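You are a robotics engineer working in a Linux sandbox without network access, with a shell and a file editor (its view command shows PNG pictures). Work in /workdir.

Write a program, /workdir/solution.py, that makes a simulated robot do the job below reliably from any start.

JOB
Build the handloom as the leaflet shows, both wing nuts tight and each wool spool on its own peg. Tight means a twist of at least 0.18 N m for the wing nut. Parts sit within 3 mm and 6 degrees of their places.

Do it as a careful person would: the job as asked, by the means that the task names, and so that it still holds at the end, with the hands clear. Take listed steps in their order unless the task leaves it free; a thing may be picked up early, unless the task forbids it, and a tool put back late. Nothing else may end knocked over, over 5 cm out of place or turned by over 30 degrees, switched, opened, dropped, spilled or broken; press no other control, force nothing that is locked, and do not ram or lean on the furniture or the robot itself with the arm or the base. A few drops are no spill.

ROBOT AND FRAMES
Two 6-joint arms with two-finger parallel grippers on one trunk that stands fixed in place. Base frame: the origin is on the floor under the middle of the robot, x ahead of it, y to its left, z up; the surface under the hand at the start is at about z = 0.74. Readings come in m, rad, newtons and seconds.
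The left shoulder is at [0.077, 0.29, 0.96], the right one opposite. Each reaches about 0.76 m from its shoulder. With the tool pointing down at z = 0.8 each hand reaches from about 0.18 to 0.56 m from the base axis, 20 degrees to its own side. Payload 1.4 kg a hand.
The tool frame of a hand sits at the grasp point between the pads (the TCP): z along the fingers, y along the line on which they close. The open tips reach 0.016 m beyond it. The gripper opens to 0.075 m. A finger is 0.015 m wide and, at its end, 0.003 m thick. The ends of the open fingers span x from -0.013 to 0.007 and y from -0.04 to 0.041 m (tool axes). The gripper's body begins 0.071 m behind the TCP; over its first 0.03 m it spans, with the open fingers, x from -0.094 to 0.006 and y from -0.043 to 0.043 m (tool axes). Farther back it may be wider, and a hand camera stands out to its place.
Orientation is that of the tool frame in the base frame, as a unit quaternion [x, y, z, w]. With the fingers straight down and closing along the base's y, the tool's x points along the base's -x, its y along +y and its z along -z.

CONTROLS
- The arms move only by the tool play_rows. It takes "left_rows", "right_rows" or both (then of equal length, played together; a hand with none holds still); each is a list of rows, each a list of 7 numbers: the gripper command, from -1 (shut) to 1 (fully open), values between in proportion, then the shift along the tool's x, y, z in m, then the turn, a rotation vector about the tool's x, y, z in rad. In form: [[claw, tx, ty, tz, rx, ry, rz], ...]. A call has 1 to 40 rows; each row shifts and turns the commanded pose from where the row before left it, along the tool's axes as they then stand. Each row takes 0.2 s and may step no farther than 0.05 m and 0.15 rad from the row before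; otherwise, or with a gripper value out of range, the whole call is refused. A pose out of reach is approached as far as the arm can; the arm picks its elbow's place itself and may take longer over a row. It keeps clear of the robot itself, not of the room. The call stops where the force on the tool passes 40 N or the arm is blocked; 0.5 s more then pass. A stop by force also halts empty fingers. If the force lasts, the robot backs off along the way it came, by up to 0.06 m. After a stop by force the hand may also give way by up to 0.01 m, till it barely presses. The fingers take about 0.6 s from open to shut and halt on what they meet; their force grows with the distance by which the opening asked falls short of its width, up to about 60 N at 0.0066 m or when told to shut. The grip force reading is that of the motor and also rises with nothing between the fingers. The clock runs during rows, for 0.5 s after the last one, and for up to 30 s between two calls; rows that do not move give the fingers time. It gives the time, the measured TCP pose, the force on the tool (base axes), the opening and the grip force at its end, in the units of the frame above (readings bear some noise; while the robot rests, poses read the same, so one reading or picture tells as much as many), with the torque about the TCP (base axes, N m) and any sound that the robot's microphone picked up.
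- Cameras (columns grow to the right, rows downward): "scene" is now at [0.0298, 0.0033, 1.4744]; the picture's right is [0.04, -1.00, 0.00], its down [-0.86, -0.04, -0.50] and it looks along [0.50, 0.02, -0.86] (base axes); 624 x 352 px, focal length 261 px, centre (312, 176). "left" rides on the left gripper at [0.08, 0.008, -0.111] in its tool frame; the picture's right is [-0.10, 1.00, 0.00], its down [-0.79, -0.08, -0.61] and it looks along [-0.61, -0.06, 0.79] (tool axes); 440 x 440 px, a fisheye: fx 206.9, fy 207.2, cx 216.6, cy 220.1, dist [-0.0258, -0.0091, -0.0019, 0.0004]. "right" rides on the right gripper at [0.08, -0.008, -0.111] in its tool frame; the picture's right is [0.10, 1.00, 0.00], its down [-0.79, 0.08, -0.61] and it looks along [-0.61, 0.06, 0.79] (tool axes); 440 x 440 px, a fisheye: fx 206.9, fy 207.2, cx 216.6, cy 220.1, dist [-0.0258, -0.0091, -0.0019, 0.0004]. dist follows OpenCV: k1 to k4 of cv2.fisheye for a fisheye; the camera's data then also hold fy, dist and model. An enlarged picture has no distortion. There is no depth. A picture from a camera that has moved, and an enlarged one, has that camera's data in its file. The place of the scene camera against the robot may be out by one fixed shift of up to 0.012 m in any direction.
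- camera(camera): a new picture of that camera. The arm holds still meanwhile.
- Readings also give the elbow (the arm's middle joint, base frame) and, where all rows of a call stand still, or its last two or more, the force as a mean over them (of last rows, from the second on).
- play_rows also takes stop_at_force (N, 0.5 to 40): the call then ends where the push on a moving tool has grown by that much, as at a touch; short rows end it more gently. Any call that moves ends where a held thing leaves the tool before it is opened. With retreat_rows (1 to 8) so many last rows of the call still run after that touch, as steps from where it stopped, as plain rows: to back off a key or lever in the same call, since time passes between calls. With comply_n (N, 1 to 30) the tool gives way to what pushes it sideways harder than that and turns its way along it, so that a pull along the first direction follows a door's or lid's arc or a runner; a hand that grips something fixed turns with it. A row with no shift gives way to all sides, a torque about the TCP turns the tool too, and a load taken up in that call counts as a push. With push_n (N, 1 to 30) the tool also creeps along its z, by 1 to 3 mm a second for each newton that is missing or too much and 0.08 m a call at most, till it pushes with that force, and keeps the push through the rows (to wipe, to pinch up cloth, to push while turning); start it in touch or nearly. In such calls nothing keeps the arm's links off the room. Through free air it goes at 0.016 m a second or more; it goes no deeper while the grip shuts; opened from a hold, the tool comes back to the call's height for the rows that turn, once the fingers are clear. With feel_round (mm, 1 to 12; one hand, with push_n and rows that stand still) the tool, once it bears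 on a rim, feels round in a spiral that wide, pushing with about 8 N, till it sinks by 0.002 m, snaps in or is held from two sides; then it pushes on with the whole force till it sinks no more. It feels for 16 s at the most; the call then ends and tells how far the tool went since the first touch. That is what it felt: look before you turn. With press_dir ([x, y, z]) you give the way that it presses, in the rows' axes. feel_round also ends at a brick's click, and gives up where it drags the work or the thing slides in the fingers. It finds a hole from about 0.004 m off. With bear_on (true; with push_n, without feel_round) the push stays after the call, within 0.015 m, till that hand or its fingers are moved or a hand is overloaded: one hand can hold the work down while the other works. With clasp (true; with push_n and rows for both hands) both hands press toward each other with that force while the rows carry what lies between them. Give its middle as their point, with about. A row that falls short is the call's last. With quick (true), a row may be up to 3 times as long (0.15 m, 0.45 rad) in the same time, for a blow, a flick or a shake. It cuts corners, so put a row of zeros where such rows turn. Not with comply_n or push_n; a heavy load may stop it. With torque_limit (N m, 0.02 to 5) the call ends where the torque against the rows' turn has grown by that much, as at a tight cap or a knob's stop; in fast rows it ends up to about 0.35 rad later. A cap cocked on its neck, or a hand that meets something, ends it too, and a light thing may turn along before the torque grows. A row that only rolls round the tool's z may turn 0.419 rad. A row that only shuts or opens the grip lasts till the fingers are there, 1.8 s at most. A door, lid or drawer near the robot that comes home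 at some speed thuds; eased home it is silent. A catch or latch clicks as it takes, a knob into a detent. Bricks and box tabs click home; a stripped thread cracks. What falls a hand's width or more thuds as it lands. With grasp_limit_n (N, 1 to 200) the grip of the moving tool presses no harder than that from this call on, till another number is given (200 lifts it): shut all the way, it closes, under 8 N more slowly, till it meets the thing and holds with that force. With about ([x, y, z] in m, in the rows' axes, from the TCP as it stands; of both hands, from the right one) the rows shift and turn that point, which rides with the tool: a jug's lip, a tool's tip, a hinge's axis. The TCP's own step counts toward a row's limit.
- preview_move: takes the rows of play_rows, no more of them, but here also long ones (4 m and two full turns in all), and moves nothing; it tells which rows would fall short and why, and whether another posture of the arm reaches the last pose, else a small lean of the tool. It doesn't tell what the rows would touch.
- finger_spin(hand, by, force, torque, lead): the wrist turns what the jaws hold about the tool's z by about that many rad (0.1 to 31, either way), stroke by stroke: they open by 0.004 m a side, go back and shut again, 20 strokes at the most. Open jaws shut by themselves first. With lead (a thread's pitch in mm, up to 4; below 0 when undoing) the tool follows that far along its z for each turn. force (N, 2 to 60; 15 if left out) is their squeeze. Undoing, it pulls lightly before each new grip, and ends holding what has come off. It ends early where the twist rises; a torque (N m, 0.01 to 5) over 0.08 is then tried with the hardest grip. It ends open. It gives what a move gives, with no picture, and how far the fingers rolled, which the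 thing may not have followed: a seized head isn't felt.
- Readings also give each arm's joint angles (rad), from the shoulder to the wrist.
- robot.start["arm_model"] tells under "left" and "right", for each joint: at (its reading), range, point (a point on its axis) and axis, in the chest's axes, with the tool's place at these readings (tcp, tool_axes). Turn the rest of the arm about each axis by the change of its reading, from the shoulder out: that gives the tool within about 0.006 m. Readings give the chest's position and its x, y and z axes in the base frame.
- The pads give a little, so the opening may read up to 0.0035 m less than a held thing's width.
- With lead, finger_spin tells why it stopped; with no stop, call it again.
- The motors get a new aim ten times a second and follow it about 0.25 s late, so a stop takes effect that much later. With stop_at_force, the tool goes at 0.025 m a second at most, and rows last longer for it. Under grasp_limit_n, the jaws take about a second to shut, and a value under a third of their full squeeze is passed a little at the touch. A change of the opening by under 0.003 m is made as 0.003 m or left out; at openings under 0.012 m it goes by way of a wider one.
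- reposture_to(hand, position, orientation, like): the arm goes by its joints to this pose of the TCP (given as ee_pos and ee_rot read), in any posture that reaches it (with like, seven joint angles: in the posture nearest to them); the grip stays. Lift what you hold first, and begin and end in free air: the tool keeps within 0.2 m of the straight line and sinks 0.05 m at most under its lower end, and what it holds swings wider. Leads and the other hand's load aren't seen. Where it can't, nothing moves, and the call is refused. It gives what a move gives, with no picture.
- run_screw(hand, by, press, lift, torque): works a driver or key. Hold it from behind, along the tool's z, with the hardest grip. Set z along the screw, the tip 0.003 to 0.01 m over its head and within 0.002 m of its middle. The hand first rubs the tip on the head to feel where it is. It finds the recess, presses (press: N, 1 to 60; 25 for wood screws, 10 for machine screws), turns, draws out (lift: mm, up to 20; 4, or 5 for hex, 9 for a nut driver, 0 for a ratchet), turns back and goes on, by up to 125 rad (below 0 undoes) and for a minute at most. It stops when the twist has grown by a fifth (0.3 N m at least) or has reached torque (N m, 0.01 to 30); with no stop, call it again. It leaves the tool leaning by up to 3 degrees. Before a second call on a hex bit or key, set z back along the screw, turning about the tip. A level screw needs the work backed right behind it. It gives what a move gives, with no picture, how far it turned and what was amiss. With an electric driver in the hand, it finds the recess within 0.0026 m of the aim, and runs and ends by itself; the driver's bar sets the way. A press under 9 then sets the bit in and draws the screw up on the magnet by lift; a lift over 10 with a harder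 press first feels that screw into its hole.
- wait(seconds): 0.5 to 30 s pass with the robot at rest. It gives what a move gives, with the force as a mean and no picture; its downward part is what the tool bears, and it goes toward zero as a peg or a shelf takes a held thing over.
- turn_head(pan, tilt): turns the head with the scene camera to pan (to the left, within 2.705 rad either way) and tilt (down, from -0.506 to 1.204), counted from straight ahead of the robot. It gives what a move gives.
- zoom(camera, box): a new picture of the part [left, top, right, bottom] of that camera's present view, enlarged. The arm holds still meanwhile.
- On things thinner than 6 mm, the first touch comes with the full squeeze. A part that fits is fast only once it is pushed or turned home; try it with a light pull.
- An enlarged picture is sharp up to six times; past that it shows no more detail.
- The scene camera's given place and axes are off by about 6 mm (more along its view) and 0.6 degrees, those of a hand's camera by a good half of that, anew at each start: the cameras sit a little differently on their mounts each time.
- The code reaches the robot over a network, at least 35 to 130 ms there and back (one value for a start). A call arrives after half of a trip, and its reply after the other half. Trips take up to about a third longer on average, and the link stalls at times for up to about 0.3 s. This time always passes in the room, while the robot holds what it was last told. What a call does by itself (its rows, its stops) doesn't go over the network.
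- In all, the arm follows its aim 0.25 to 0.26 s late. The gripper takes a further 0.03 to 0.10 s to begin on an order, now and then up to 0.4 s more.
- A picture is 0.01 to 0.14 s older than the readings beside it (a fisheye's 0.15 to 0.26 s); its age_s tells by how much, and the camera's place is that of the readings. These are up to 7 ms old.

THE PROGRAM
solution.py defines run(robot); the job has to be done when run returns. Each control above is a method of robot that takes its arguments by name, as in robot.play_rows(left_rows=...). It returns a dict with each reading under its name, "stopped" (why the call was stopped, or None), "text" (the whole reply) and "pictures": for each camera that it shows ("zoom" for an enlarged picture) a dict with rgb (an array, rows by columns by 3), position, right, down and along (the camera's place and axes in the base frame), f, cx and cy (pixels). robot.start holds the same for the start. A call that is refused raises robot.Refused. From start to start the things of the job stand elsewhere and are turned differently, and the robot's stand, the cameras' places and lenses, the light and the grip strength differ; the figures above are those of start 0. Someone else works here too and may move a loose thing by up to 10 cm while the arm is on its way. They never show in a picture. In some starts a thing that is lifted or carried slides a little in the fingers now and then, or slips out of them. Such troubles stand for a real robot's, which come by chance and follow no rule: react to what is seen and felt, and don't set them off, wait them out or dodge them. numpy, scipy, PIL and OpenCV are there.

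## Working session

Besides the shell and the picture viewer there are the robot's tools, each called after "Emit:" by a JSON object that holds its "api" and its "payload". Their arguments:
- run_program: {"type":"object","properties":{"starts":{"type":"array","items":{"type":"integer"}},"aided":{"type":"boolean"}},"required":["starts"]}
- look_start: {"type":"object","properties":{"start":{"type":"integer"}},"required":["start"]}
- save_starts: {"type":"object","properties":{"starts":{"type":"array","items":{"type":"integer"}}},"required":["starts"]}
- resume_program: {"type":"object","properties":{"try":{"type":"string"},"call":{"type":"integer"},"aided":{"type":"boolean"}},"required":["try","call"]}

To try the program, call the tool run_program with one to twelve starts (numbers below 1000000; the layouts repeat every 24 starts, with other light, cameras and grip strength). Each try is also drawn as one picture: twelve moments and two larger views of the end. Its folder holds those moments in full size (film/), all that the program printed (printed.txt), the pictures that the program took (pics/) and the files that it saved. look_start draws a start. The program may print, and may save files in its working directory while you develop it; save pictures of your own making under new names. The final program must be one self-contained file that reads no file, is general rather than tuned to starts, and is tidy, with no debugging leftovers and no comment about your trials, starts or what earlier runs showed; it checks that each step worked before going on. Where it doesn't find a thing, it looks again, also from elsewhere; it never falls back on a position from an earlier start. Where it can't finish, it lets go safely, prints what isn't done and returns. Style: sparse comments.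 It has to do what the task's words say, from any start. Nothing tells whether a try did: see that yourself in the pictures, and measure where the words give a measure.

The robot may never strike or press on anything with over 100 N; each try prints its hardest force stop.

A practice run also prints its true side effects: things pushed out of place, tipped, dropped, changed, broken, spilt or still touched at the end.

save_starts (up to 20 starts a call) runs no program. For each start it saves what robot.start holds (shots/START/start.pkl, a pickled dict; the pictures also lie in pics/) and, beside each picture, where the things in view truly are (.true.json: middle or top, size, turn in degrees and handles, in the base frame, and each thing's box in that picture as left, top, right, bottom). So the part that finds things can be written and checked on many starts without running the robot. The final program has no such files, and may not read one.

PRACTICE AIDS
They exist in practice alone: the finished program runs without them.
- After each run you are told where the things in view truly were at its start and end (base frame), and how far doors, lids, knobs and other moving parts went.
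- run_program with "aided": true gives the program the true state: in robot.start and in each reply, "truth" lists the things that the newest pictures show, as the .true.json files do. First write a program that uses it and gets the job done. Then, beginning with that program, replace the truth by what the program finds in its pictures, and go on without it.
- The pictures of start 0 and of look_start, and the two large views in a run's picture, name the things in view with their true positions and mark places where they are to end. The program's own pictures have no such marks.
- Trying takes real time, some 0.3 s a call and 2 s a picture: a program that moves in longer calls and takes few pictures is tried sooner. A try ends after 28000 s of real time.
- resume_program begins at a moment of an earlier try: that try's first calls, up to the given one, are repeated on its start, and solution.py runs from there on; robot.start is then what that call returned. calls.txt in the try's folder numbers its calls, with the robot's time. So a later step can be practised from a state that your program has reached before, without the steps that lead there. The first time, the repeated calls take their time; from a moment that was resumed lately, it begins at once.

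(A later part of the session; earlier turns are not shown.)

```bash
cd /workdir; cat src/f_parts* src/g_survey*
```

```text
# ---------------------------------------------------------------- how the parts lie, how they are held and where they go

LEANS = np.arange(-20, 66, 7.5)
STEEP = LEANS[LEANS < 45]  # at greater leans the camera sees a long part end on
WOOL = {"red": (0.60, 0.19, 0.21), "blue": (0.16, 0.27, 0.57), "cream": (0.33, 0.34, 0.33), "orange": (0.53, 0.31, 0.16)}
# Places on the tray's racks: x, y, z and heading.
RACKS = {"post": [(49, -200, 7, 0), (121, -200, 7, 0)], "lower beam": [(123, 0, 13.7, 0)], "top beam": [(53, 0, 13.7, 0)],
         "rod": [(0, -319.5, 21, 90)]}
PITCH, NUT_SEAT = 1.25 * MM, 191.8 * MM


def grip(point, yaw, lean):
    """The tool's pose with its pads at a point (mm), headed and leaned by so many degrees."""
    return pose(np.array(point) * MM, yaw=yaw * DEG) @ turned(EY, -lean * DEG) @ DOWN @ pose(-PAD)


def low(z, lean):
    return z + 2.4 * abs(np.sin(2 * lean * DEG))


class Stance:
    """A way to lie: rolled about the part's z, then tipped over. One that is tipped only a little falls upright."""

    def __init__(self, shape, roll, tip, full=360, step=15):
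        R = rot(EX * tip * DEG) @ rot(EZ * roll * DEG)
        self.T = pose(-np.r_[(R @ shape.middle)[:2], (shape.corners @ R[2]).min()], R)
        self.headings = turned(EZ, np.arange(0, full, step) * DEG) @ self.T
        self.upright = tip < 50
        self.fall = inv(self.T) @ Stance(shape, roll, 0).T if tip and self.upright else np.eye(4)


class Kind:
    """A sort of part: its symmetry about z, its stances, its grasps, and the pinches that serve when it has fallen over."""

    def __init__(self, name, count, order, stances, grasps, pinches=(), tipping=0):
        self.name, self.count, self.shape, self.racks = name, count, SHAPES[name], RACKS.get(name, [])
        self.grasps = self.table([(grip(point, yaw, lean), width, cost) for point, yaw, lean, width, cost in grasps])
        thin = self.grasps.only(self.grasps.width < 1.5 * THIN)
        self.families = [self.grasps] + [self.grasps.askew(tip * DEG, 0) for tip in (6, 12, 18, 24)]
        self.families += [thin.askew(tip * DEG, twist * DEG) for tip in (0, 12) for twist in (20, 35, 50) if len(thin.T)]
        self.rescue = self.table([(grip(point, yaw, lean) @ pose(-back * MM * EZ), width, back) for point, yaw, width in pinches
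                                  for lean in span(175, 5) for back in (0, 1.5, 3, 4.5, 6)]) if pinches else None
        self.same = yaws(order)
        if name == "rod":
            self.same = (turned(EY, span(45, 15) * DEG)[:, None] @ self.same).reshape(-1, 4, 4)
        if name == "spool":
            self.same = np.vstack([self.same, turned(EY, np.pi, self.shape.middle) @ self.same])
        self.stances = [Stance(self.shape, *stance) for stance in stances]
        sides = [roll for roll, tip, *_ in stances if tip == 90 and roll % 90 == 0]
        self.lays = self.stances[:1] + [Stance(self.shape, roll, tip) for tip in (tipping, 90) for roll in sides]

    def table(self, rows):
        T, width, cost = (np.array(column) for column in zip(*rows))
        return Grasps(self.shape, T, width * MM, cost)


FLAT = [(0, 0, 180, 3)]
KINDS = {kind.name: kind for kind in (
    Kind("post", 2, 4, [(-90, 90, 360, 4), (0, 0, 90, 15), (-90, 101, 360, 4), (-90, 79, 360, 4)],
         [((0, 0, 150), 0, a, 15.7, abs(a - 25) / 100) for a in np.arange(-20, 81, 10)],
         [((0, 0, 150), 0, 15.7), ((0, 0, 120), 0, 15.7), ((0, 0, 85), 0, 21)]),
    Kind("lower beam", 1, 2, FLAT, [((0, -118, 14), 90, a, 34, (a - 45) / 10) for a in (48, 50, 52)]
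         + [((0, y, low(9, a)), 90, a, 34, (y / 90) ** 2) for y in range(-90, 91, 30) for a in STEEP]),
    Kind("top beam", 1, 2, FLAT, [((0, y, low(6, a)), 90, a, 34, (y / 90) ** 2) for y in range(-75, 76, 25) for a in STEEP]),
    Kind("rod", 1, 2, [(0, 0, 180, 1.5)], [((0, y, low(z, a)), 90, a, 14, (y / 70) ** 2 + max(a, 0) / 40 + (z > 0))
                                           for y in range(-60, 61, 20) for z in (-1, 2.5) for a in STEEP]),
    Kind("spool", 4, 24, [(0, 0, 1, 1), (-90, 90, 180, 10), (0, 62)],
         [((0, 0, z), 0, a, 37, abs(z - 30) / 40) for z in (28, 36) for a in LEANS], [((0, 0, 28), 0, 37)], 12),
    Kind("bracket", 2, 1, [(0, 0), (0, 90), (180, 90), (-90, 90), (-90, 172.4)],
         [((0, 0, low(8, a)), yaw, a, 32, 0) for yaw in (0, 180) for a in LEANS]
         + [((-46.5, 0, low(z, a)), yaw, a, 16, z / 10) for z in (10, 13) for yaw in (0, 180) for a in LEANS]
         + [((-17, 0, low(9, a)), yaw, a, 66, 1) for yaw in (90, -90) for a in LEANS]
         + [((-46.6, 0, low(15, a)), yaw, a, 6.7, 3) for yaw in (90, -90) for a in LEANS],
         [((0, 0, 8), yaw, 32) for yaw in (0, 180)] + [((-46.5, 0, 10), yaw, 16) for yaw in (0, 180)]
         + [((-17, 0, 9), yaw, 66) for yaw in (90, -90)], 35),
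    Kind("nut", 2, 2, [(0, 0, 180, 18), (0, 127), (0, 90), (-18, 90), (18, 90)],
         [((0, 0, low(7.8, a)), 0, a, 17, 0) for a in LEANS] + [((0, 0, 13.5), 90, a, 41, 1) for a in LEANS]
         + [((x, 0, 16), 0, a, 3.6, 2.5) for x in (-16, 16) for a in LEANS],
         [((0, 0, 14), yaw, 40) for yaw in (90, 72, 108)], 30))}


class Part(Node):
    def __init__(self, kind, T):
        super().__init__(kind.name, T, kind.shape)
        self.kind, self.slot, self.colour = kind, None, None
        self.refusals, self.alarms, self.doubted, self.tight = 0, 0, False, False

    def corners(self):
        return apply(self.T, self.shape.corners)

    def middle(self):
        return apply(self.T, self.shape.middle)

    def fallen(self):
        return self.kind.rescue is not None and tilt_of(self.T) > 45 * DEG

    def leeway(self):
        """How freely a loose part may be moved to fit a picture."""
        return spread(2, 1.5, 3, 3) if tilt_of(self.T) > DEG and self.kind.name != "rod" else spread(2, 0.1, 0.1, 3)


class Slot:
    """A part's place on the base, the heights above it at which it threads on, and the points that must line up."""

    def __init__(self, name, kind, place, gates, keys=((0, 0, 0),)):
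        self.name, self.kind, self.part, self.setbacks = name, KINDS[kind], None, 0
        turns = yaws(24) if kind == "nut" else self.kind.same
        self.seats = pose(np.array(place) * MM) @ turns[turns[:, 2, 2] > 0]
        self.gates, self.keys = np.array(gates) * MM, np.array(keys) * MM
        self.top = self.gates[0, 0] + 0.018
        # Tightening the nuts twists the posts in their play, and the forks carry the rod to the left.
        self.slack = np.array([2.7, 1.6 if kind == "rod" else 2.7, 2.7]) * MM
        self.lead = -0.8 * MM * EY * (kind == "rod")

    def suits(self, part):
        return part.kind is self.kind and part.slot is None and part.name in (self.kind.name, self.name)

    def done(self):
        return self.part is not None and not self.part.doubted and (self.part.tight or self.kind.name != "nut")


def leaflet_steps():
    sides = (("right", -100), ("left", 100))
    ends = ((0, -100, 0), (0, 100, 0))
    corners = ((-8, -8, 0), (8, 8, 0))
    return ([Slot(side + " post", "post", (40, y, 6.5), [(19.5, 0.9)], corners) for side, y in sides[::-1]]
            + [Slot("lower beam", "lower beam", (40, 0, 41.3), [(163, 2.5), (134, 2), (70, 1.1)], ends)]
            + [Slot(side + " bracket", "bracket", (40, y, 111), [(93.5, 2), (64, 0.9)], corners) for side, y in sides]
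            + [Slot("heddle rod", "rod", (4.3, 0, 124.4), [(13, 1.1)], ends)]
            + [Slot("top beam", "top beam", (40, 0, 175.6), [(29, 1.1)], ends)]
            + [Slot(side + " wing nut", "nut", (40, y, 200), [(4.5, 0.7)]) for side, y in sides[::-1]]
            + [Slot(colour + " spool", "spool", (-46.1, y, 25.7), [(30, 1.1)]) for colour, y in zip(WOOL, PEGS[::-1])])


# ---------------------------------------------------------------- finding things

SURE, CERTAIN = 0.63, 0.8
LEVELS = TABLE + np.array([0, 6, 13.7, 26.4, 29.5, 31.7, 35.4]) * MM


def patch(middle, x, y, step):
    return middle + grid(span(x, step), span(y, step), [0])


def end_signs(view, rod, y, blockers):
    """For each of some places along a rod, which run outward, how plainly the view shows it ending there."""
    def mean(x, first, last):
        return np.mean([np.roll(x, -k) for k in range(first, last)], 0)

    eye = apply(inv(rod.T), view.eye.p)
    away, past = np.hypot(eye[0], eye[2]), (y - eye[1]) * np.sign(y[-1])
    P = apply(rod.T, np.outer(y, EY) + 6 * MM / away * (eye * [1, 0, 1] @ rot(np.outer([-0.5, 0, 0.5], EY)))[:, None])
    uv = view.project(P)
    seen = view.inside(uv[1], 1) & (abs(past) < 1.5 * away)
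    for node in blockers:
        there = apply(inv(node.T), view.eye.p)
        if node is not rod and node.shape.distance(there[None]) > node.shape.grow:
            seen &= ~node.shape.hides(there, apply(inv(node.T), P[1]), node.shape.grow)
    shade, body = np.log(view.sample(uv) + 10).mean(0), seen & (abs(y) < 0.12)
    if body.sum() < 20:
        return 0 * y
    off = shade - np.median(shade[body], axis=0)
    like = np.exp(-off.var(1) / 0.0075 - (off.mean(1) / 0.4) ** 4)
    step = np.tanh(2 * np.linalg.norm(np.roll(shade, -2, 0) - np.roll(shade, 2, 0), axis=1))
    return step * mean(like * seen, -24, -2) * mean((1 - like) * seen, 2, 14) * (mean(seen, -4, 7) == 1) * (past > -0.1 * away)


def align_ends(views, rod, before, blockers):
    """A rod looks alike all along: put it where an end shows, or else as far along as it was before."""
    rod.local = rod.local @ pose((inv(rod.local) @ before)[1, 3] * EY)
    shifts = span(0.22, 0.5 * MM)
    signs = sum(end_signs(view, rod, end * (rod.shape.half[1] + shifts), blockers)[::end] for view in views for end in (-1, 1))
    signs = (gaussian_filter1d(signs, 1.5) - np.minimum(10 * abs(shifts), 0.25)) * (abs(shifts) < 0.11)
    Scene.note(None, "   ends %.2f" % signs.max(), shifts[signs.argmax()])
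    if signs.max() > 0.35:
        rod.local = rod.local @ pose(shifts[signs.argmax()] * EY)


def refine(view, node, known):
    """Fit one thing to a view; gives how sure the match is."""
    family, before = [node] + [n for n in known if node in n.chain()[1:]], node.local
    fit([view], family, {node: spread(4, 0.01, 0.01, 6)}, known, (5, 4, 2, 1.5))
    if node.name == "rod":
        align_ends([view], node, before, known)
    return agreement(family)


def search(view, node, stances, spots, cover, slack=2, wood=None):
    """Try a thing in each stance at each spot, ignoring the pixels that `cover` marks; gives the likeliest poses, scored."""
    rest = copy.copy(view)
    rest.maps = {slack: view.edge_map(slack) * (1 - cv2.dilate(cover, np.ones((3, 3))))}
    cells = np.unique(np.floor(spots[:, :2] / 0.16), axis=0, return_inverse=True)[1].ravel()
    found = []
    for group in (spots[cells == k] for k in np.unique(cells)):
        steps = group - group.mean(0)
        for stance in stances:
            node.T = pose(group.mean(0)) @ stance
            score = sweep(rest, [node], node, np.c_[steps, 0 * steps], slack=slack, most=110)
            if wood is not None:
                inner = 0.8 * node.shape.skin[::len(node.shape.skin) // 40] + 0.2 * node.shape.middle
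                uv, J = view.slope(apply(node.T, inner))
                share = view.sample(uv + np.einsum("nij,kj->kni", J, steps), wood).mean((1, 2))
                score *= np.minimum(0.3 + share, 1)
            found.append((score.max(), pose(group[score.argmax()]) @ stance))
    return sorted(found, key=lambda f: -f[0])[:8]


def lean(part, sight, ground):
    """Lower a long part along a line of sight, and tip it, till it rests on the things under it."""
    inner = part.shape.skin - np.clip(part.shape.skin - part.shape.middle, -3 * MM, 3 * MM)
    P, heights = apply(part.T, part.shape.skin), TABLE + np.arange(0, 45, 0.5) * MM
    columns = (apply(part.T, inner)[:, None] * [1, 1, 0] + np.outer(heights, EZ)).reshape(-1, 3)
    filled = np.any([n.shape.distance(apply(inv(n.T), columns)) < 0 for n in ground], 0).reshape(len(P), -1)
    axis, slopes = part.T[:3, part.shape.half.argmax()], span(0.4, 0.003)
    lifts = (np.where(filled, heights + 0.25 * MM, TABLE).max(1) - P[:, 2] - np.outer(slopes, (P - P.mean(0)) @ axis)).max(1)
    part.T = pose(sight / sight[2] * lifts.min()) @ turned(np.cross(axis, EZ), slopes[lifts.argmin()], P.mean(0)) @ part.T


class Scene:
    """What stands on the table."""

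    def __init__(self):
        self.tray, self.base, self.leaflet = (Node(name, np.eye(4), SHAPES[name]) for name in ("tray", "base", "leaflet"))
        self.racks, self.floor = (Node(name, np.eye(4), SHAPES[name], self.tray) for name in ("racks", "floor"))
        self.table, self.marks = Node("table", np.eye(4), TABLETOP), [self.tray, self.racks, self.base]
        self.parts, self.ghosts, self.slots = [], [], leaflet_steps()
        self.white, self.surveys = np.ones(3), 0

    def loose(self):
        return [part for part in self.parts if part.parent is None]

    def nearest_seat(self, part, slot):
        return slot.seats[np.linalg.norm(between(self.base.T @ slot.seats, part.T[None])[:, 3:], axis=1).argmin()]

    def offset(self, part, seat, keys):
        """How far the part's key points are from where they would be in a seat: sideways and upward."""
        d = apply(part.T, keys) - apply(self.base.T @ seat, keys)
        return np.linalg.norm(d[:, :2], axis=1).max(), d[:, 2].max()

    def seat(self, part, slot):
        part.T = self.base.T @ self.nearest_seat(part, slot)
        part.ride(self.base)
        part.slot, slot.part = slot, part

    def lose(self, part):
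        self.parts.remove(part)
        if part.slot:
            part.slot.part = None

    def rule_out(self, part):
        """Note that a close look did not bear out a loose part's pose."""
        self.ghosts.append((part.kind, part.middle(), part.T[2, 2]))
        self.lose(part)

    def locate(self, view, node, spots, turn, step, known):
        """Keep a large thing where it still matches, else search for it."""
        was, things = node.T, known + self.marks + self.parts
        found = [(refine(view, node, things) + 0.03 if node.p.any() else 0, node.T)]
        if found[0][0] < 0.7:
            for _, node.T in search(view, node, turned(EZ, span(turn, step) * DEG), spots, silhouette(view, known), 4):
                found.append((refine(view, node, things), node.T))
        sure, T = max(found, key=lambda f: f[0])
        self.note("   locate", node.name, "%.2f %.2f" % (found[0][0], sure), between(was, T)[:2], "%.1f" % (between(was, T)[5] / DEG))
        node.T = T if sure > 0.3 and norm(between(was, T) * [1, 1, 1, 0, 0, 0.15]) > 4 * MM else was
        if sure < 0.3:
            raise Setback("the %s is not to be seen" % node.name)

    def settle(self, view, part, known):
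        """Slide a part along the line of sight onto the lowest surface where it has room; a long one may lean."""
        T, P = part.T, apply(part.T, part.shape.skin)
        middle, bottom = P.mean(0), part.corners()[:, 2].min()
        sole = ((0.7 * P + 0.3 * middle) * [1, 1, 0] + (bottom + 2.5 * MM) * EZ)[P[:, 2] < P[:, 2].min() + 1.5 * MM]
        sight, ground = middle - view.eye.p, [self.floor, self.racks, self.base] + [n for n in self.loose() if "beam" in n.name]
        if part.shape.radius > 0.09 and abs(T[2, part.shape.half.argmax()]) < 0.5:
            for _ in range(4):
                lean(part, sight, ground + [self.tray] + [n for n in self.loose() if n.name == "rod"])
                refine(view, part, known)
            return
        for level in LEVELS:
            shift = sight * (level - bottom) / sight[2]
            part.T = pose(shift) @ T
            if all(n.shape.distance(apply(inv(n.T), sole + shift)).min() > 0 for n in ground):
                break

    def guesses(self, view, part, known):
        """Batches of scored poses to try: in the racks, then in each stance on the table and on top of the low things."""
        yield [(0.6, self.tray.T @ pose(np.array(place) * MM, yaw=yaw * DEG)) for *place, yaw in part.kind.racks]
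        rgb = cv2.blur(view.rgb, (3, 3)) / self.white
        warm = np.clip(((rgb[..., 0] - rgb[..., 2]) / (rgb.sum(2) + 0.1) - 0.02) / 0.04, 0, 1).astype(np.float32)
        cover = silhouette(view, known)
        wood = None if part.kind.name == "spool" else warm * (1 - cover)
        level = apply(self.tray.T, patch([0.1, 0, FLOOR - TABLE], 0.315, 0.6, 0.003))
        uv = view.project(level + 0.02 * EZ)
        level = level[view.inside(uv) & (wood is None or view.sample(uv, cv2.blur(wood, (41, 41)))[:, 0] > 0.05)]
        above = np.vstack([apply(self.base.T, patch([0, 0, 0.0257], 0.075, 0.135, 0.003)),
                           apply(self.tray.T, patch([0.08, -0.04, 0.0317], 0.075, 0.18, 0.003))])
        flat = self.marks + [n for n in self.loose() if "beam" in n.name]
        explained = silhouette(view, [n for n in known if n not in flat])
        for node, P, _, _ in outline(view, flat, known, 1):
            for uv in np.rint(view.project(apply(node.T, P))).astype(int).tolist():
                cv2.circle(explained, uv, 2, 1, -1)
        for stance in part.kind.stances:
            if self.surveys > 1 or stance.upright:
                yield search(view, part, stance.headings, level, cover, wood=wood)
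                yield search(view, part, stance.headings, above[view.inside(view.project(above))], explained)

    def find(self, view, kind, hands):
        """Look for one more part of a kind."""
        part, known = Part(kind, np.eye(4)), hands + self.marks + self.parts + [self.leaflet]
        best, where = 0.0, None
        for lying, batch in enumerate(self.guesses(view, part, known)):
            for score, part.T in batch:
                if score > 0.3 and refine(view, part, known) > 0.3:
                    if lying:
                        self.settle(view, part, known)
                    sure = (3 * refine(view, part, known) + score) / 4
                    sure -= 0.1 * sum(k is kind and norm(p - part.middle()) < 6 * MM and abs(up - part.T[2, 2]) < 0.3
                                      for k, p, up in self.ghosts)
                    core = apply(part.T, 0.7 * part.shape.skin + 0.3 * part.shape.middle)
                    if sure > best and all((n.shape.distance(apply(inv(n.T), core)) < 0).mean() < 0.1 for n in self.parts):
                        best, where = sure, part.T
            if best > (SURE if self.surveys < 2 or not lying else CERTAIN):
                break
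        self.note("   find", kind.name, "%.2f" % best, where if where is None else (apply(where, part.shape.middle) * 1e3).round().tolist() + [round(tilt_of(where) / DEG)])
        if best > SURE:
            part.T = where
            self.parts.append(part)
        return best > SURE

    def find_missing(self, view, hands):
        for kind in KINDS.values():
            while sum(part.kind is kind for part in self.parts) < kind.count and self.find(view, kind, hands):
                if kind.name == "spool":
                    self.parts[-1].colour = self.colour(view, self.parts[-1])
        spools = [part for part in self.parts if part.kind.name == "spool"]
        if spools:
            apart = [[norm(spool.colour - wool) for wool in WOOL.values()] for spool in spools]
            for i, k in zip(*linear_sum_assignment(apart)):
                spools[i].name = list(WOOL)[k] + " spool"

    def colour(self, view, spool):
        P = spool.shape.skin[abs(spool.shape.skin[:, 2] - 0.025) < 0.012]
        eye = apply(inv(spool.T), view.eye.p)
        P = apply(spool.T, P[P[:, :2] @ eye[:2] > 0.011 * norm(eye[:2])])
        rgb = np.median(view.sample(view.project(P)), axis=0) / self.white
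        return rgb / rgb.sum()

    def update(self, view, hands):
        """Bring the model up to date from a view of the whole table."""
        first, self.surveys = not self.leaflet.p.any(), self.surveys + 1
        if not first:
            things = self.marks + [part for part in self.parts if part not in hands]
            fit([view], things, {view.eye.parent: spread(5, 8, 0.5, 0.3)}, things + hands, (6, 4, 2, 1.5))
        self.locate(view, self.tray, patch([0.46, -0.03, TABLE], 0.16, 0.2, 0.004), 6, 1, hands)
        middle = apply(self.tray.T, [-0.075, 0, FLOOR - TABLE])
        self.locate(view, self.base, patch(middle, 0.11, 0.11, 0.004), 42, 3, hands + [self.tray])
        if first:
            flat = spread(9, 0.01, 0.01, 1)
            fit([view], self.marks, {view.eye.parent: spread(0.1, 8, 0.6, 0.01), self.tray: flat, self.base: flat}, self.marks)
            self.locate(view, self.leaflet, patch(apply(self.tray.T, [0.22, 0, 0]), 0.08, 0.1, 0.004), 20, 2, self.marks)
            beside = apply(self.tray.T, grid(span(0.15, 0.01), [-0.42, 0.42], [0]))
            self.white = np.median(view.sample(view.project(beside)), axis=0)
        for part in [part for part in self.parts if part.parent in (None, self.base)]:
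            was = part.T
            refine(view, part, hands + self.marks + self.parts)
            amiss = part.points > 15 and part.match < 0.5
            self.note("   check", part.name, "%.2f %d" % (part.match, part.points), part.p - was[:3, 3])
            if part.slot:
                part.doubted, part.T = part.doubted or amiss or norm(part.p - was[:3, 3]) > 6 * MM, was
            elif amiss:
                self.lose(part)
        self.find_missing(view, hands)
```

```bash
cd /workdir; cat src/h_cell*
```

```text
# ---------------------------------------------------------------- the workplace, as the robot sees it

class Cell(Scene):
    def __init__(self, robot):
        super().__init__()
        self.robot, self.head, self.overview, self.stale = robot, None, None, True
        self.rng = np.random.default_rng(0)
        self.arms = [Arm(robot, side) for side in ("left", "right")]
        self.room = [Node("stand", np.eye(4), STAND), self.table, self.floor, self.leaflet]

    def other(self, arm):
        return self.arms[arm is self.arms[0]]

    def obstacles(self, *but):
        return [n for n in self.room + self.marks + self.parts if n not in but]

    def hands(self):
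        return [arm.held for arm in self.arms if arm.held] + self.arms[0].body + self.arms[1].body

    def blockers(self):
        return self.marks + self.parts + self.arms[0].body + self.arms[1].body

    def enlarged(self, frame):
        return View(self.robot.zoom(camera="scene", box=frame)["pictures"]["zoom"], self.head)

    def survey(self):
        """With both arms out of the way, go over the table with the head's camera."""
        for arm in self.arms:
            self.park(arm)
        picture = self.robot.camera(camera="scene")["pictures"]["scene"]
        self.head = self.head or Node("head", camera_pose(picture))
        self.overview = View(picture, self.head)
        tiles = [self.enlarged([left, top, left + 208, top + 117]) for left in (0, 208, 416) for top in (70, 187)]
        view = overhead([self.overview] + tiles, np.array([0.15, -0.74]), np.array([0.9, 0.66]))
        self.update(view, self.hands())
        self.stale = False
        return view

    def watch(self, part):
        """A view of the loom and a part from the head, in which the base is followed if it has been shoved."""
        P = apply(self.base.T, box(-75, 75, -135, 135, 0, 200) * MM)
        uv = self.overview.project(np.vstack([P, part.corners()]) if part else P)
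        view = self.enlarged(np.clip([uv.min(0) - 6, uv.max(0) + 6], 0, self.overview.size).astype(int).ravel().tolist())
        self.locate(view, self.base, patch(self.base.p, 0.04, 0.04, 0.004), 42, 3, self.hands() + [self.tray])
        return view

    def calibrate(self, arm):
        """Find how the camera sits on the hand, from its view of the fingers."""
        basis = np.diag(spread(2.5, 2.5, 0.4, 0.4))
        for gap in (0.06, 0.016):
            arm.jaws(gap, rows=4)
            views = arm.pictures(np.vstack([apply(n.T, n.shape.corners[:16]) for n in arm.tips]))
            if gap > 0.05:
                steps = grid(span(7, 0.7), span(7, 0.7), span(9, 3), [0], [0], [0]) @ freedom(arm.eye.T, arm.eye, 1).T
                arm.eye.T = moved(arm.eye.T, steps[sweep(views[0], arm.tips, arm.eye, steps, arm.body[:4], 1).argmax()])
            cov = fit(views, arm.tips, {arm.eye: basis}, arm.body[:4], (4, 3, 2, 1.5))[arm.eye]
            basis = np.linalg.cholesky(4 * cov)

    def aim_hand(self, arm, view, things, doubt):
        """Turn the hand's pose about its camera till the things are near where the view shows them."""
        blur = (norm(doubt[3:]) + norm(doubt[:3]) / 0.25) / DEG
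        for wide in (min(2 * blur, 9) * (blur > 1), 9):
            steps = grid([0], [0], [0], span(wide, 0.4), span(wide, 0.4), span(0.7 * wide, 1.5)) @ freedom(arm.eye.T, arm.eye, 1).T
            best = steps[sweep(view, things, arm.tool, steps, self.blockers(), 2, arm.eye.p).argmax()]
            arm.tool.T = turned(best[3:], 1, arm.eye.p) @ arm.tool.T
            fit([view], things, {arm.tool: doubt}, self.blockers(), (5, 3), {n: MM for n in things})
            if agreement(things) > 0.5:
                break
            arm.update(arm.q)

    def look(self, arm, foci=(), target=None, leeway=None, wary=False):
        """Fix the hand's pose against the things in view, along with that of the loose parts, a target and a held part.

        The head's camera helps with a long part off the table, and when wary of a shoved base.
        """
        views, part = arm.pictures(*foci), arm.held or target
        rod = part and part.kind.name == "rod"
        long = rod or (part and part.parent and part.shape.radius > 0.11)
        if long or wary:
            views.append(self.watch(part if long else None))
        things = [n for n in self.marks + self.parts if n is not arm.held]
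        loom = [n for n in things if self.base in n.chain()]
        before, anchor = {n: n.local for n in self.marks + self.parts + [self.head]}, arm.anchor
        arm.forget()
        free = {part: part.leeway() for part in self.loose()}
        free.update({arm.tool: arm.doubt(arm.q), self.head: spread(1.5, 1.5, 0.15, 0.15),
                     self.base: spread(2.5, 0.05, 0.05, 1.5) if wary else spread(0.5, 0.05, 0.05, 0.3)})
        if leeway is not None:
            free[target] = leeway
        self.aim_hand(arm, views[0], things, free[arm.tool])
        trust = {n: 0.5 * MM for n in things if n not in free}
        for thorough in (False, True):
            if arm.held:
                free[arm.held] = self.regrip(arm, views, thorough)
            if target:
                self.pick_out(target, views, thorough)
            cov = fit(views, self.marks + self.parts, free, self.blockers(), (4, 3, 2, 1.5), trust)
            if not (part and part.points > 25 and part.match < 0.7):
                break
        if rod:
            align_ends(views, part, before[part], self.blockers())
            arm.anchor = arm.held and part.local
        again = not wary and self.base.points > 40 and agreement(loom) < 0.6
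        fair = agreement(things) > 0.4 and not again
        self.note("   loom %.2f" % agreement(loom), "again" * bool(again))
        for node in before:
            if not fair or (node in free and node.match < (0.45 if node in (part, self.base) else 0.7)):
                node.local = before[node]
        if fair:
            arm.learn(arm.q, arm.tool.T, cov[arm.tool])
        arm.update(arm.q)
        amiss = part and part.points > 25 and part.match < (0.45 if part.parent else 0.62)
        if amiss or not fair:
            arm.anchor = anchor
        if again:
            return self.look(arm, foci, target, leeway, True)
        if not fair:
            raise Setback("the %s camera does not show what it should" % arm.side)
        if self.base.points > 60 and self.base.match < 0.3:
            raise Setback("the base is not where it was")
        for other in self.loose():
            if other.points > 40 and other.match < 0.3 and norm(other.p - arm.tool.p) < 0.25 and other.alarms < 2:
                self.stale, other.alarms = True, other.alarms + 1
        if arm.held:
            arm.held.doubted = amiss
        elif amiss:
            if not target.slot:
                self.rule_out(target)
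                self.search_round(arm, views, target.p)
            raise Missing("the %s is not where it was" % target.name)
        return views

    def pick_out(self, part, views, thorough):
        """Find a nut's heading on its stud; if need be, a part that hangs above its seat, or a loose one that lies a little off."""
        blockers = self.blockers()
        if part.slot and part.kind.name == "nut":
            hunt(views, part, part.T @ yaws(30)[:15], np.eye(4), grid([0], [0], span(1 + 8 * thorough, 1), [0], [0], [0]), blockers)
        elif part.slot and thorough:
            poses = raised(part.T, np.arange(0, part.slot.top, 0.01))
            hunt(views, part, poses, np.eye(4), grid([0], [0], span(5, 1), [0], [0], [0]), blockers)
        elif thorough:
            poses = turned(EZ, span(12, 4) * DEG, part.p) @ part.T
            hunt(views, part, poses, np.eye(4), grid(span(24, 1.2), span(24, 1.2), [0], [0], [0], [0]), blockers, 0.002)

    def regrip(self, arm, views, thorough):
        """Find whether the held part has slid or swung between the pads; gives its remaining freedom."""
        part, pads = arm.held, arm.tool.T @ pose(PAD)
        part.local = arm.anchor
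        reach = np.linalg.norm(part.corners() - pads[:3, 3], axis=1).max()
        slide, swing = (12, 40) if thorough else (3, 10 * (reach > 0.2))
        poses = turned(pads[:3, 1], span(swing, 10) * DEG, pads[:3, 3]) @ part.T
        tries = grid(span(slide, 1), [0], span(slide, 1), [0], span(6, min(0.05 / reach, 1.4)), [0])
        hunt(views, part, poses, pads, tries, self.blockers(), 0.4 / np.clip(part.points, 5, 100))
        arm.anchor = part.local
        return freedom(pads, part, [0.8, 0.5, 0.8, 0.7, 1.5, 0.7])

    def withdraw(self, arm, gap=None):
        path = way_out(arm, arm.q, self.obstacles(arm.held), gap)
        if len(path) > 1:
            arm.follow(path[1:])

    def travel(self, arm, T, gap=None):
        """Take the tool to T by a free way, slowly where things are near, and with a new gap if one is given."""
        self.park(self.other(arm))
        self.withdraw(arm, gap)
        if gap:
            arm.jaws(gap)
        obstacles = self.obstacles(arm.held) + self.other(arm).body
        way_in = way_out(arm, arm.postures(T[None])[0], obstacles)[::-1]
        way = route(arm, way_in[0], obstacles)
        Q = np.array([arm.q] + [q for a, b in zip(way, way[1:]) for q in arm.steps(a, b, 0.03)])
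        near = clearance(arm, Q, obstacles) < 0.024
        path = [q for k in range(1, len(Q)) for q in np.linspace(Q[k - 1], Q[k], 4 if near[k - 1:k + 1].any() else 2)[1:]]
        arm.lag, arm.parked = (arm.lag + np.outer([-1, 1], FRICTION)) / 2, False
        arm.follow(path + way_in[1:])

    def park(self, arm):
        if not arm.parked:
            self.travel(arm, arm.tool_at(arm.joints(arm.home)[0]))
            arm.go_home()

    def tour(self, arm):
        """Learn the arm's errors from a few places high over the tray."""
        self.calibrate(arm)
        for x, y, z, yaw, lean in ((0.30, 0.3, 1.03, -10, 5), (0.40, 0.12, 1.06, -50, 25), (0.36, 0.30, 1.01, -70, 20)):
            T = pose((x, self.base.p[1] + y * arm.out, z)) @ grip((0, 0, 0), yaw * arm.out, lean)
            if arm.solve(T)[1] > 0:
                self.travel(arm, T)
                self.look(arm, wary=True)
        arm.toured = True

    def lookouts(self, arm, target, distance, *see_through):
        """Free tool poses from which the hand's camera has a clear view of a point, the squarest and steepest first."""
        R = np.array([grip((0, 0, 0), *turn) for turn in sorted(grid(span(150, 15), np.arange(-10, 66, 15)), key=norm)])
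        sight = R[:, :3, :3] @ [-0.3, 0, 0.95]
        T = pose(target - distance * sight - R[:, :3, :3] @ arm.eye.local[:3, 3], R[:, :3, :3])
        Q, room = arm.solve(T)
        keep = np.flatnonzero(room > 0.15)
        if len(keep):
            keep = keep[clearance(arm, Q[keep], self.obstacles()) > 0.02]
        for node in self.obstacles(*see_through):
            here = apply(inv(node.T), target)
            if node.shape.distance(here[None]) > 0:
                keep = keep[~node.shape.hides(here, apply(inv(node.T), target - distance * sight[keep]))]
        return T[keep]

    def search_round(self, arm, views, spot):
        self.find_missing(overhead([v for v in views if v.eye is arm.eye], spot[:2] - 0.16, spot[:2] + 0.16), arm.body[:4])

    def scout(self, wanted):
        """Go over the table with the hands' cameras till wanted() finds something."""
        for x, y in itertools.product((0.22, 0.05, -0.12), (-0.3, 0.3, -0.1, 0.1)):
            spot, arm = apply(self.tray.T, [x, y, 0.04]), self.arms[y < 0]
            for T in self.lookouts(arm, spot, 0.28)[:1]:
                self.travel(arm, T)
                self.search_round(arm, self.look(arm, [patch(spot, 0.12, 0.12, 0.12)]), spot)
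            if wanted():
                return
```

```bash
cd /workdir; cat src/i_job*
```

```text
# ---------------------------------------------------------------- taking and setting parts

NUDGES = np.array([(0, 0, 0), (0, 0, 0), (1, 0, 0), (-1, 0, 0), (0, 1, 0), (0, -1, 0)]) * MM
LIFT, DETOUR = 0.04, 6.0


class Handler(Cell):
    def costs(self, arm, part, grasps, places, height):
        return rate(arm, grasps, places, height, self.obstacles(part))

    def fitting(self, arm, part, grasps, slot):
        """Costs and ways out, by seat and grasp, of fitting a part; a pinch on a thin edge is too weak for that."""
        cost, way = self.costs(arm, part, grasps.squared(), self.base.T @ slot.seats, slot.top)
        return np.where(grasps.width < THIN, np.inf, cost), way

    def rests(self, part, lay):
        """Poses on the tray or beside it, well clear of everything, where a part can be set down for a new grasp."""
        spots = patch([0, 0, 0], 0.12, 0.48, 0.04)
        spots[:, 2] = (FLOOR - TABLE) * (abs(spots[:, 1]) < 0.37)
        spots, others = apply(self.tray.T, spots), [n for n in self.marks + self.parts if n is not part]
        room = np.min([n.shape.distance(apply(inv(n.T), spots + 0.007 * EZ)) for n in others], 0)
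        sides = [], []
        for spot in spots[np.argsort(np.hypot(*(spots - self.base.p)[:, :2].T) - 4 * np.minimum(room, 0.08))]:
            found = sides[int(spot[1] > self.base.p[1])]
            if len(found) < 100:
                places = pose(spot) @ yaws(12) @ lay.T
                found += list(places[clearances([(part.shape, places, 0)], others, 0.02).min((1, 2)) > 0.008])
        return np.reshape(sides[0] + sides[1], (-1, 4, 4))

    def handiest(self, arm, grasps, cost, T):
        """The few cheapest grasps that keep the hand off the table when the part lies on it in the pose T."""
        tools = pose((0.5, 0, TABLE)) @ T @ grasps.T
        rows = np.flatnonzero(np.isfinite(cost) & (tools[:, 2, 2] < -0.2) & (abs(tools[:, 2, 1]) < 0.75))
        if len(rows):
            rows = rows[clearances(arm.hand_pieces(tools[rows], grasps.gap[rows]), [self.table], 0.002).min((1, 2)) > 1.2 * MM]
        return rows[np.argsort(cost[rows])[:8]]

    def onward(self, part, slot, lay):
        """The places where a part can be laid so, and the cost of taking it on from each to its slot."""
        places, grasps = self.rests(part, lay), part.kind.grasps if lay.upright else part.kind.rescue
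        total = np.full(len(places), np.inf)
        for arm in self.arms if len(places) else ():
            put = self.fitting(arm, part, grasps, slot)[0].min(0) + grasps.cost
            best = self.handiest(arm, grasps, put, lay.T @ lay.fall)
            if len(best):
                total = np.minimum(total, (self.costs(arm, part, grasps.only(best), places @ lay.fall, LIFT)[0] + put[best]).min(1))
        return places, np.minimum(total, 4 * DETOUR)

    def plan(self, slot, parts):
        """The best way to take one of some parts, in a grasp that can fit it or else set it down; None if there is none."""
        kind, plans, takes, onward = slot.kind, [(np.inf, None)], [], {}

        def best():
            return min(plans, key=lambda plan: plan[0])

        def add(put, arm, part, grasps, take, way):
            turn, i = np.unravel_index((take + put).argmin(), take.shape)
            plans.append((take[turn, i] + put[i], (arm, part, kind.same[turn], grasps.only(i), way[turn, i])))

        for grasps, part, arm in itertools.product(kind.families + [kind.rescue], parts, self.arms):
            if grasps and part.fallen() == (grasps is kind.rescue) and (grasps is kind.grasps or best()[0] > grasps.cost.min() + 2):
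                take, way = self.costs(arm, part, grasps, part.T @ kind.same, LIFT)
                take = take + grasps.cost + self.rng.uniform(0, min(slot.setbacks, 3), take.shape)
                rows = np.flatnonzero(np.isfinite(take.min(0)))
                if len(rows):
                    takes.append((arm, part, grasps.only(rows), take[:, rows], way[:, rows]))
                    add(self.fitting(arm, part, grasps.only(rows), slot)[0].min(0), *takes[-1])
        for lay in kind.lays:
            for arm, part, grasps, take, way in takes:
                rows = self.handiest(arm, grasps.squared(), take.min(0), lay.T)
                if len(rows) and best()[0] > take[:, rows].min() + DETOUR:
                    places, then = onward[part, lay] = onward.get((part, lay)) or self.onward(part, slot, lay)
                    if len(places):
                        put = self.costs(arm, part, grasps.only(rows).squared(), places, LIFT)[0] + then[:, None]
                        add(put.min(0) + DETOUR - 2, arm, part, grasps.only(rows), take[:, rows], way[:, rows])
            if best()[1]:
                break
        self.cost = best()[0]
        return best()[1]

    def slot_for(self, part):
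        return next(slot for slot in self.slots if slot.suits(part) and not slot.part)

    def clear_way(self, slot, parts):
        """A plan to take up the thing that keeps the hands from some parts."""
        near = sorted(self.loose(), key=lambda other: min(norm(other.p - part.p) for part in parts))
        for other in [other for other in near if other not in parts][:4]:
            self.parts.remove(other)
            freed = self.plan(slot, parts)
            self.parts.append(other)
            if freed:
                return self.plan(self.slot_for(other), [other])

    def fetch(self, slot):
        """Take up a part for a slot; one that is on its way into it is not drawn out again."""
        parts = list(filter(slot.suits, self.parts))
        offsets = [self.offset(part, self.nearest_seat(part, slot), slot.keys) for part in parts]
        begun = [part for part, (side, above) in zip(parts, offsets) if side < 0.012 and -0.012 < above < slot.gates[-1, 0] - 2.5 * MM]
        plan = self.plan(slot, begun or parts) or self.clear_way(slot, begun or parts)
        if not plan:
            raise Setback("no way to bring the %s" % slot.name)
        arm, part, turn, grasp, way = plan
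        part.T = part.T @ turn
        self.note("plan", slot.name, arm.side, "%.1f" % self.cost, part.name, part.p, apply(grasp.T, PAD), grasp.T[:3, 2],
                  "skew %.0f" % (norm(between(grasp.T, grasp.square)[3:]) / DEG), way)
        self.take(arm, part, grasp, way)
        if part in begun:
            arm.bound = slot
        else:
            arm.glide(raised(arm.tool.T, LIFT), 0.004)
            self.look(arm, [part.corners()])

    def steer(self, arm, where, back, keys, close, look):
        """Approach and look till the key points, which ride with the tool, are where they would be with it at where()."""
        for allowance in np.array([0, 0, 0, 1, 2, 3, 3]) * MM:
            arm.approach(where(), back)
            look()
            miss = apply(where(), keys()) - apply(arm.tool.T, keys())
            self.note("  steer", miss[np.linalg.norm(miss, axis=1).argmax()])
            if np.linalg.norm(miss * [1, 1, 0.35], axis=1).max() < close + allowance:
                return
        raise Setback("the %s hand does not come to its place" % arm.side)

    def take(self, arm, part, grasp, way):
        def at(distance):
            return backed(part.T @ grasp.T, way, distance)

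        def look():
            self.look(arm, [apply(at(0), box(-20, 20, -30, 30, 0, 20) * MM)], part)
            if self.stale:
                raise Setback("something has been moved")

        self.travel(arm, at(BACK_OFF), grasp.gap)
        look()
        back = (at(0.014) - at(0))[:3, 3]
        self.steer(arm, lambda: at(0.022), back, lambda: [PAD], 2.5 * MM, look)
        self.steer(arm, lambda: at(0), back, lambda: [PAD], 1.3 * MM, look)
        arm.jaws(0, rows=3, grasp_limit_n=25 if part.kind.name == "spool" or grasp.width < THIN else 200)
        self.note("gap", arm.gap, grasp.width)
        if not max(0.75 * grasp.width - 2 * MM, EMPTY) < arm.gap < 1.1 * grasp.width + 4 * MM:
            raise Setback("the %s is not in the fingers" % part.name)
        part.ride(arm.tool)
        slid = pose(-PAD) @ part.local @ grasp.T @ pose(PAD)
        part.local = pose(slid[:3, 3] * [1, 0, 1] + PAD, rot(rotvec(slid[:3, :3]) * EY)) @ pose(-PAD) @ inv(grasp.square)
        arm.held, arm.anchor, part.points = part, part.local, 100

    def lower(self, arm, seat, slot=None):
        """Bring the held part straight down to a pose in the base's frame, lining it up afresh at each of a slot's gates."""
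        part, keys = arm.held, slot.keys if slot else arm.held.shape.middle[None]

        def at(height, nudge=NUDGES[0]):
            return pose(nudge + height * EZ) @ self.base.T @ seat @ inv(part.local)

        def look():
            spots = apply(part.T, keys)
            spots = spots if np.ptp(spots, axis=0).max() > 0.1 else spots.mean(0)[None]
            self.look(arm, [p + box(-15, 15, -15, 15, -15, 20) * MM for p in spots])
            if slot and part.doubted:
                raise Setback("the %s has shifted in the fingers" % part.name)
            return self.offset(part, seat, keys)

        if not arm.bound:
            self.travel(arm, at(slot.top if slot else 0.03))
        side, above = look()
        for height, close in slot.gates if slot and not arm.bound else ():
            for nudge in NUDGES:
                self.steer(arm, lambda: at(height + 0.004, nudge), 0.014 * EZ, lambda: apply(part.local, keys), close, look)
                arm.glide(at(max(height - 0.007, -0.003), nudge), 0.002)
                side, above = look()
                self.note("gate", height, side, above)
                if above < max(height - 2.5 * MM, 1.5 * MM):
                    break
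            else:
                raise Setback("the %s does not go on" % part.name)
        arm.bound, stalls = slot, 0
        while stalls < 3 and (above > 1.2 * MM or (slot and side > 0.7 * slot.slack.min())):
            if stalls and above > 6 * MM:
                arm.glide(at(above + 3 * MM), 0.003)
            arm.glide(at(above - 0.03 if above > 0.04 else -0.003 - 0.005 * stalls if above > 1.2 * MM else MM), 0.003)
            before, (side, above) = above, look()
            self.note("down", side, above)
            stalls += above > before - 0.012 or above < 0.01
            if before - 0.7 * MM < above < 4 * MM and above > 1.2 * MM:
                break

    def let_go(self, arm):
        """Open the fingers; a part that was going into a slot counts as fitted till it is checked."""
        part, slot, arm.held, arm.bound = arm.held, arm.bound, None, None
        part.ride(None)
        part.doubted = bool(slot)
        if slot:
            self.seat(part, slot)
        arm.unclamp(arm.gap + SPARE + 2 * MM)

    def in_hand(self, arm):
        return Grasps(arm.held.shape, inv(arm.held.local)[None], np.array([arm.gap]), np.zeros(1))

    def set_down(self, arm):
        """Leave the held part on the tray, as nearly upright as this grasp allows, to be taken in a better one."""
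        part, grasp = arm.held, self.in_hand(arm)
        for lay in part.kind.lays:
            if len(self.handiest(arm, grasp, grasp.cost, lay.T)):
                places, onward = self.onward(part, self.slot_for(part), lay)
                cost, way = self.costs(arm, part, grasp, places, LIFT) if len(places) else (np.full((1, 1), np.inf), None)
                if np.isfinite(cost.min()):
                    break
        else:
            raise Setback("no place to set the %s down" % part.name)
        best = (cost[:, 0] + onward).argmin()
        self.note("set down", places[best, :3, 3], "tip %.0f cost %.1f %.1f" % (tilt_of(lay.T) / DEG, cost[best, 0], onward[best]))
        self.lower(arm, inv(self.base.T) @ places[best])
        self.let_go(arm)
        part.T, part.refusals = moved(places[best], between(places[best], part.T) * [1, 1, 0, 0, 0, 1]) @ lay.fall, 0
        arm.glide(backed(arm.tool.T, way[best, 0], BACK_OFF), 0.006)
        self.look(arm, [part.corners()], part)

    def deliver(self, arm, slot):
        """Fit the held part, or set it down if this grasp does not serve."""
        part = arm.held
        cost, way = (x[:, 0] for x in self.fitting(arm, part, self.in_hand(arm), slot))
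        turns = np.cumprod([np.roll(cost, k) < 3 for k in range(1, 9)], 0).sum(0) * (slot.kind.name == "nut")
        best = (cost - 0.3 * turns).argmin()
        self.note("deliver", "%.1f" % cost[best], turns[best])
        if not arm.bound and (cost[best] > 2 * DETOUR or part.refusals > 2):
            return self.set_down(arm)
        part.refusals += 1
        if arm.bound:
            turns[best] = 0
        self.lower(arm, pose(slot.lead) @ (self.nearest_seat(part, slot) if arm.bound else slot.seats[best]), slot)
        if turns[best]:
            self.swing(arm, part, arm.tool.T, np.arange(1, 3 * turns[best] + 1) * 5 * DEG, 3 * MM)
        self.let_go(arm)
        arm.glide(backed(arm.tool.T, way[best], BACK_OFF), 0.006)
        if part.kind.name != "rod":  # which this hand sees end on
            self.inspect(arm, part)

    def swing(self, arm, nut, start, angles, press):
        """Turn the tool clockwise about a nut's axis, through angles from a pose."""
        arm.follow(arm.postures(raised(turned(EZ, -angles, nut.p) @ start, -press)))

    def inspect(self, arm, part, wary=False):
        """Check that a fitted part is in its seat; one that is not counts as loose again, or as lost."""
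        seat, slot, part.doubted = part.local, part.slot, False
        try:
            self.look(arm, [part.corners()], part, spread(1, 1, 1.5, 3), wary)
        except Missing:
            self.lose(part)
            raise
        off, z = between(pose(slot.lead) @ seat, part.local), part.local[2, 3]
        if part.kind.name == "nut":
            off[2] = z - np.clip(z, NUT_SEAT, slot.seats[0, 2, 3])
        self.note("inspect", off[:3], (off[3:] / DEG).round(1).tolist(), "%.2f %d" % (part.match, part.points))
        if norm(off[:3] / slot.slack) > 1 or norm(off[3:5]) > 5.5 * DEG:
            part.ride(None)
            part.slot = slot.part = None
            raise Setback("the %s is not in its seat" % slot.name)
        part.local = pose(np.r_[seat[:2, 3], z], yaw=yaw_of(part.local)) if part.kind.name == "nut" else seat

    def verify(self, slot):
        """Have a hand's camera tell whether a slot holds its part."""
        part = slot.part
        if part is None:
            part = Part(slot.kind, self.base.T @ slot.seats[0])
            part.name, part.colour = (slot.name, WOOL[slot.name.split()[0]]) if slot.kind.name == "spool" else (part.name, None)
        for arm in self.arms[::1 if part.middle()[1] > 0 else -1]:
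            for T in self.lookouts(arm, part.middle(), 0.22, part)[:1]:
                self.travel(arm, T)
                if slot.part is None:
                    self.parts.append(part)
                    self.seat(part, slot)
                return self.inspect(arm, part)
        raise Setback("no camera can be brought to the %s" % slot.name)
```

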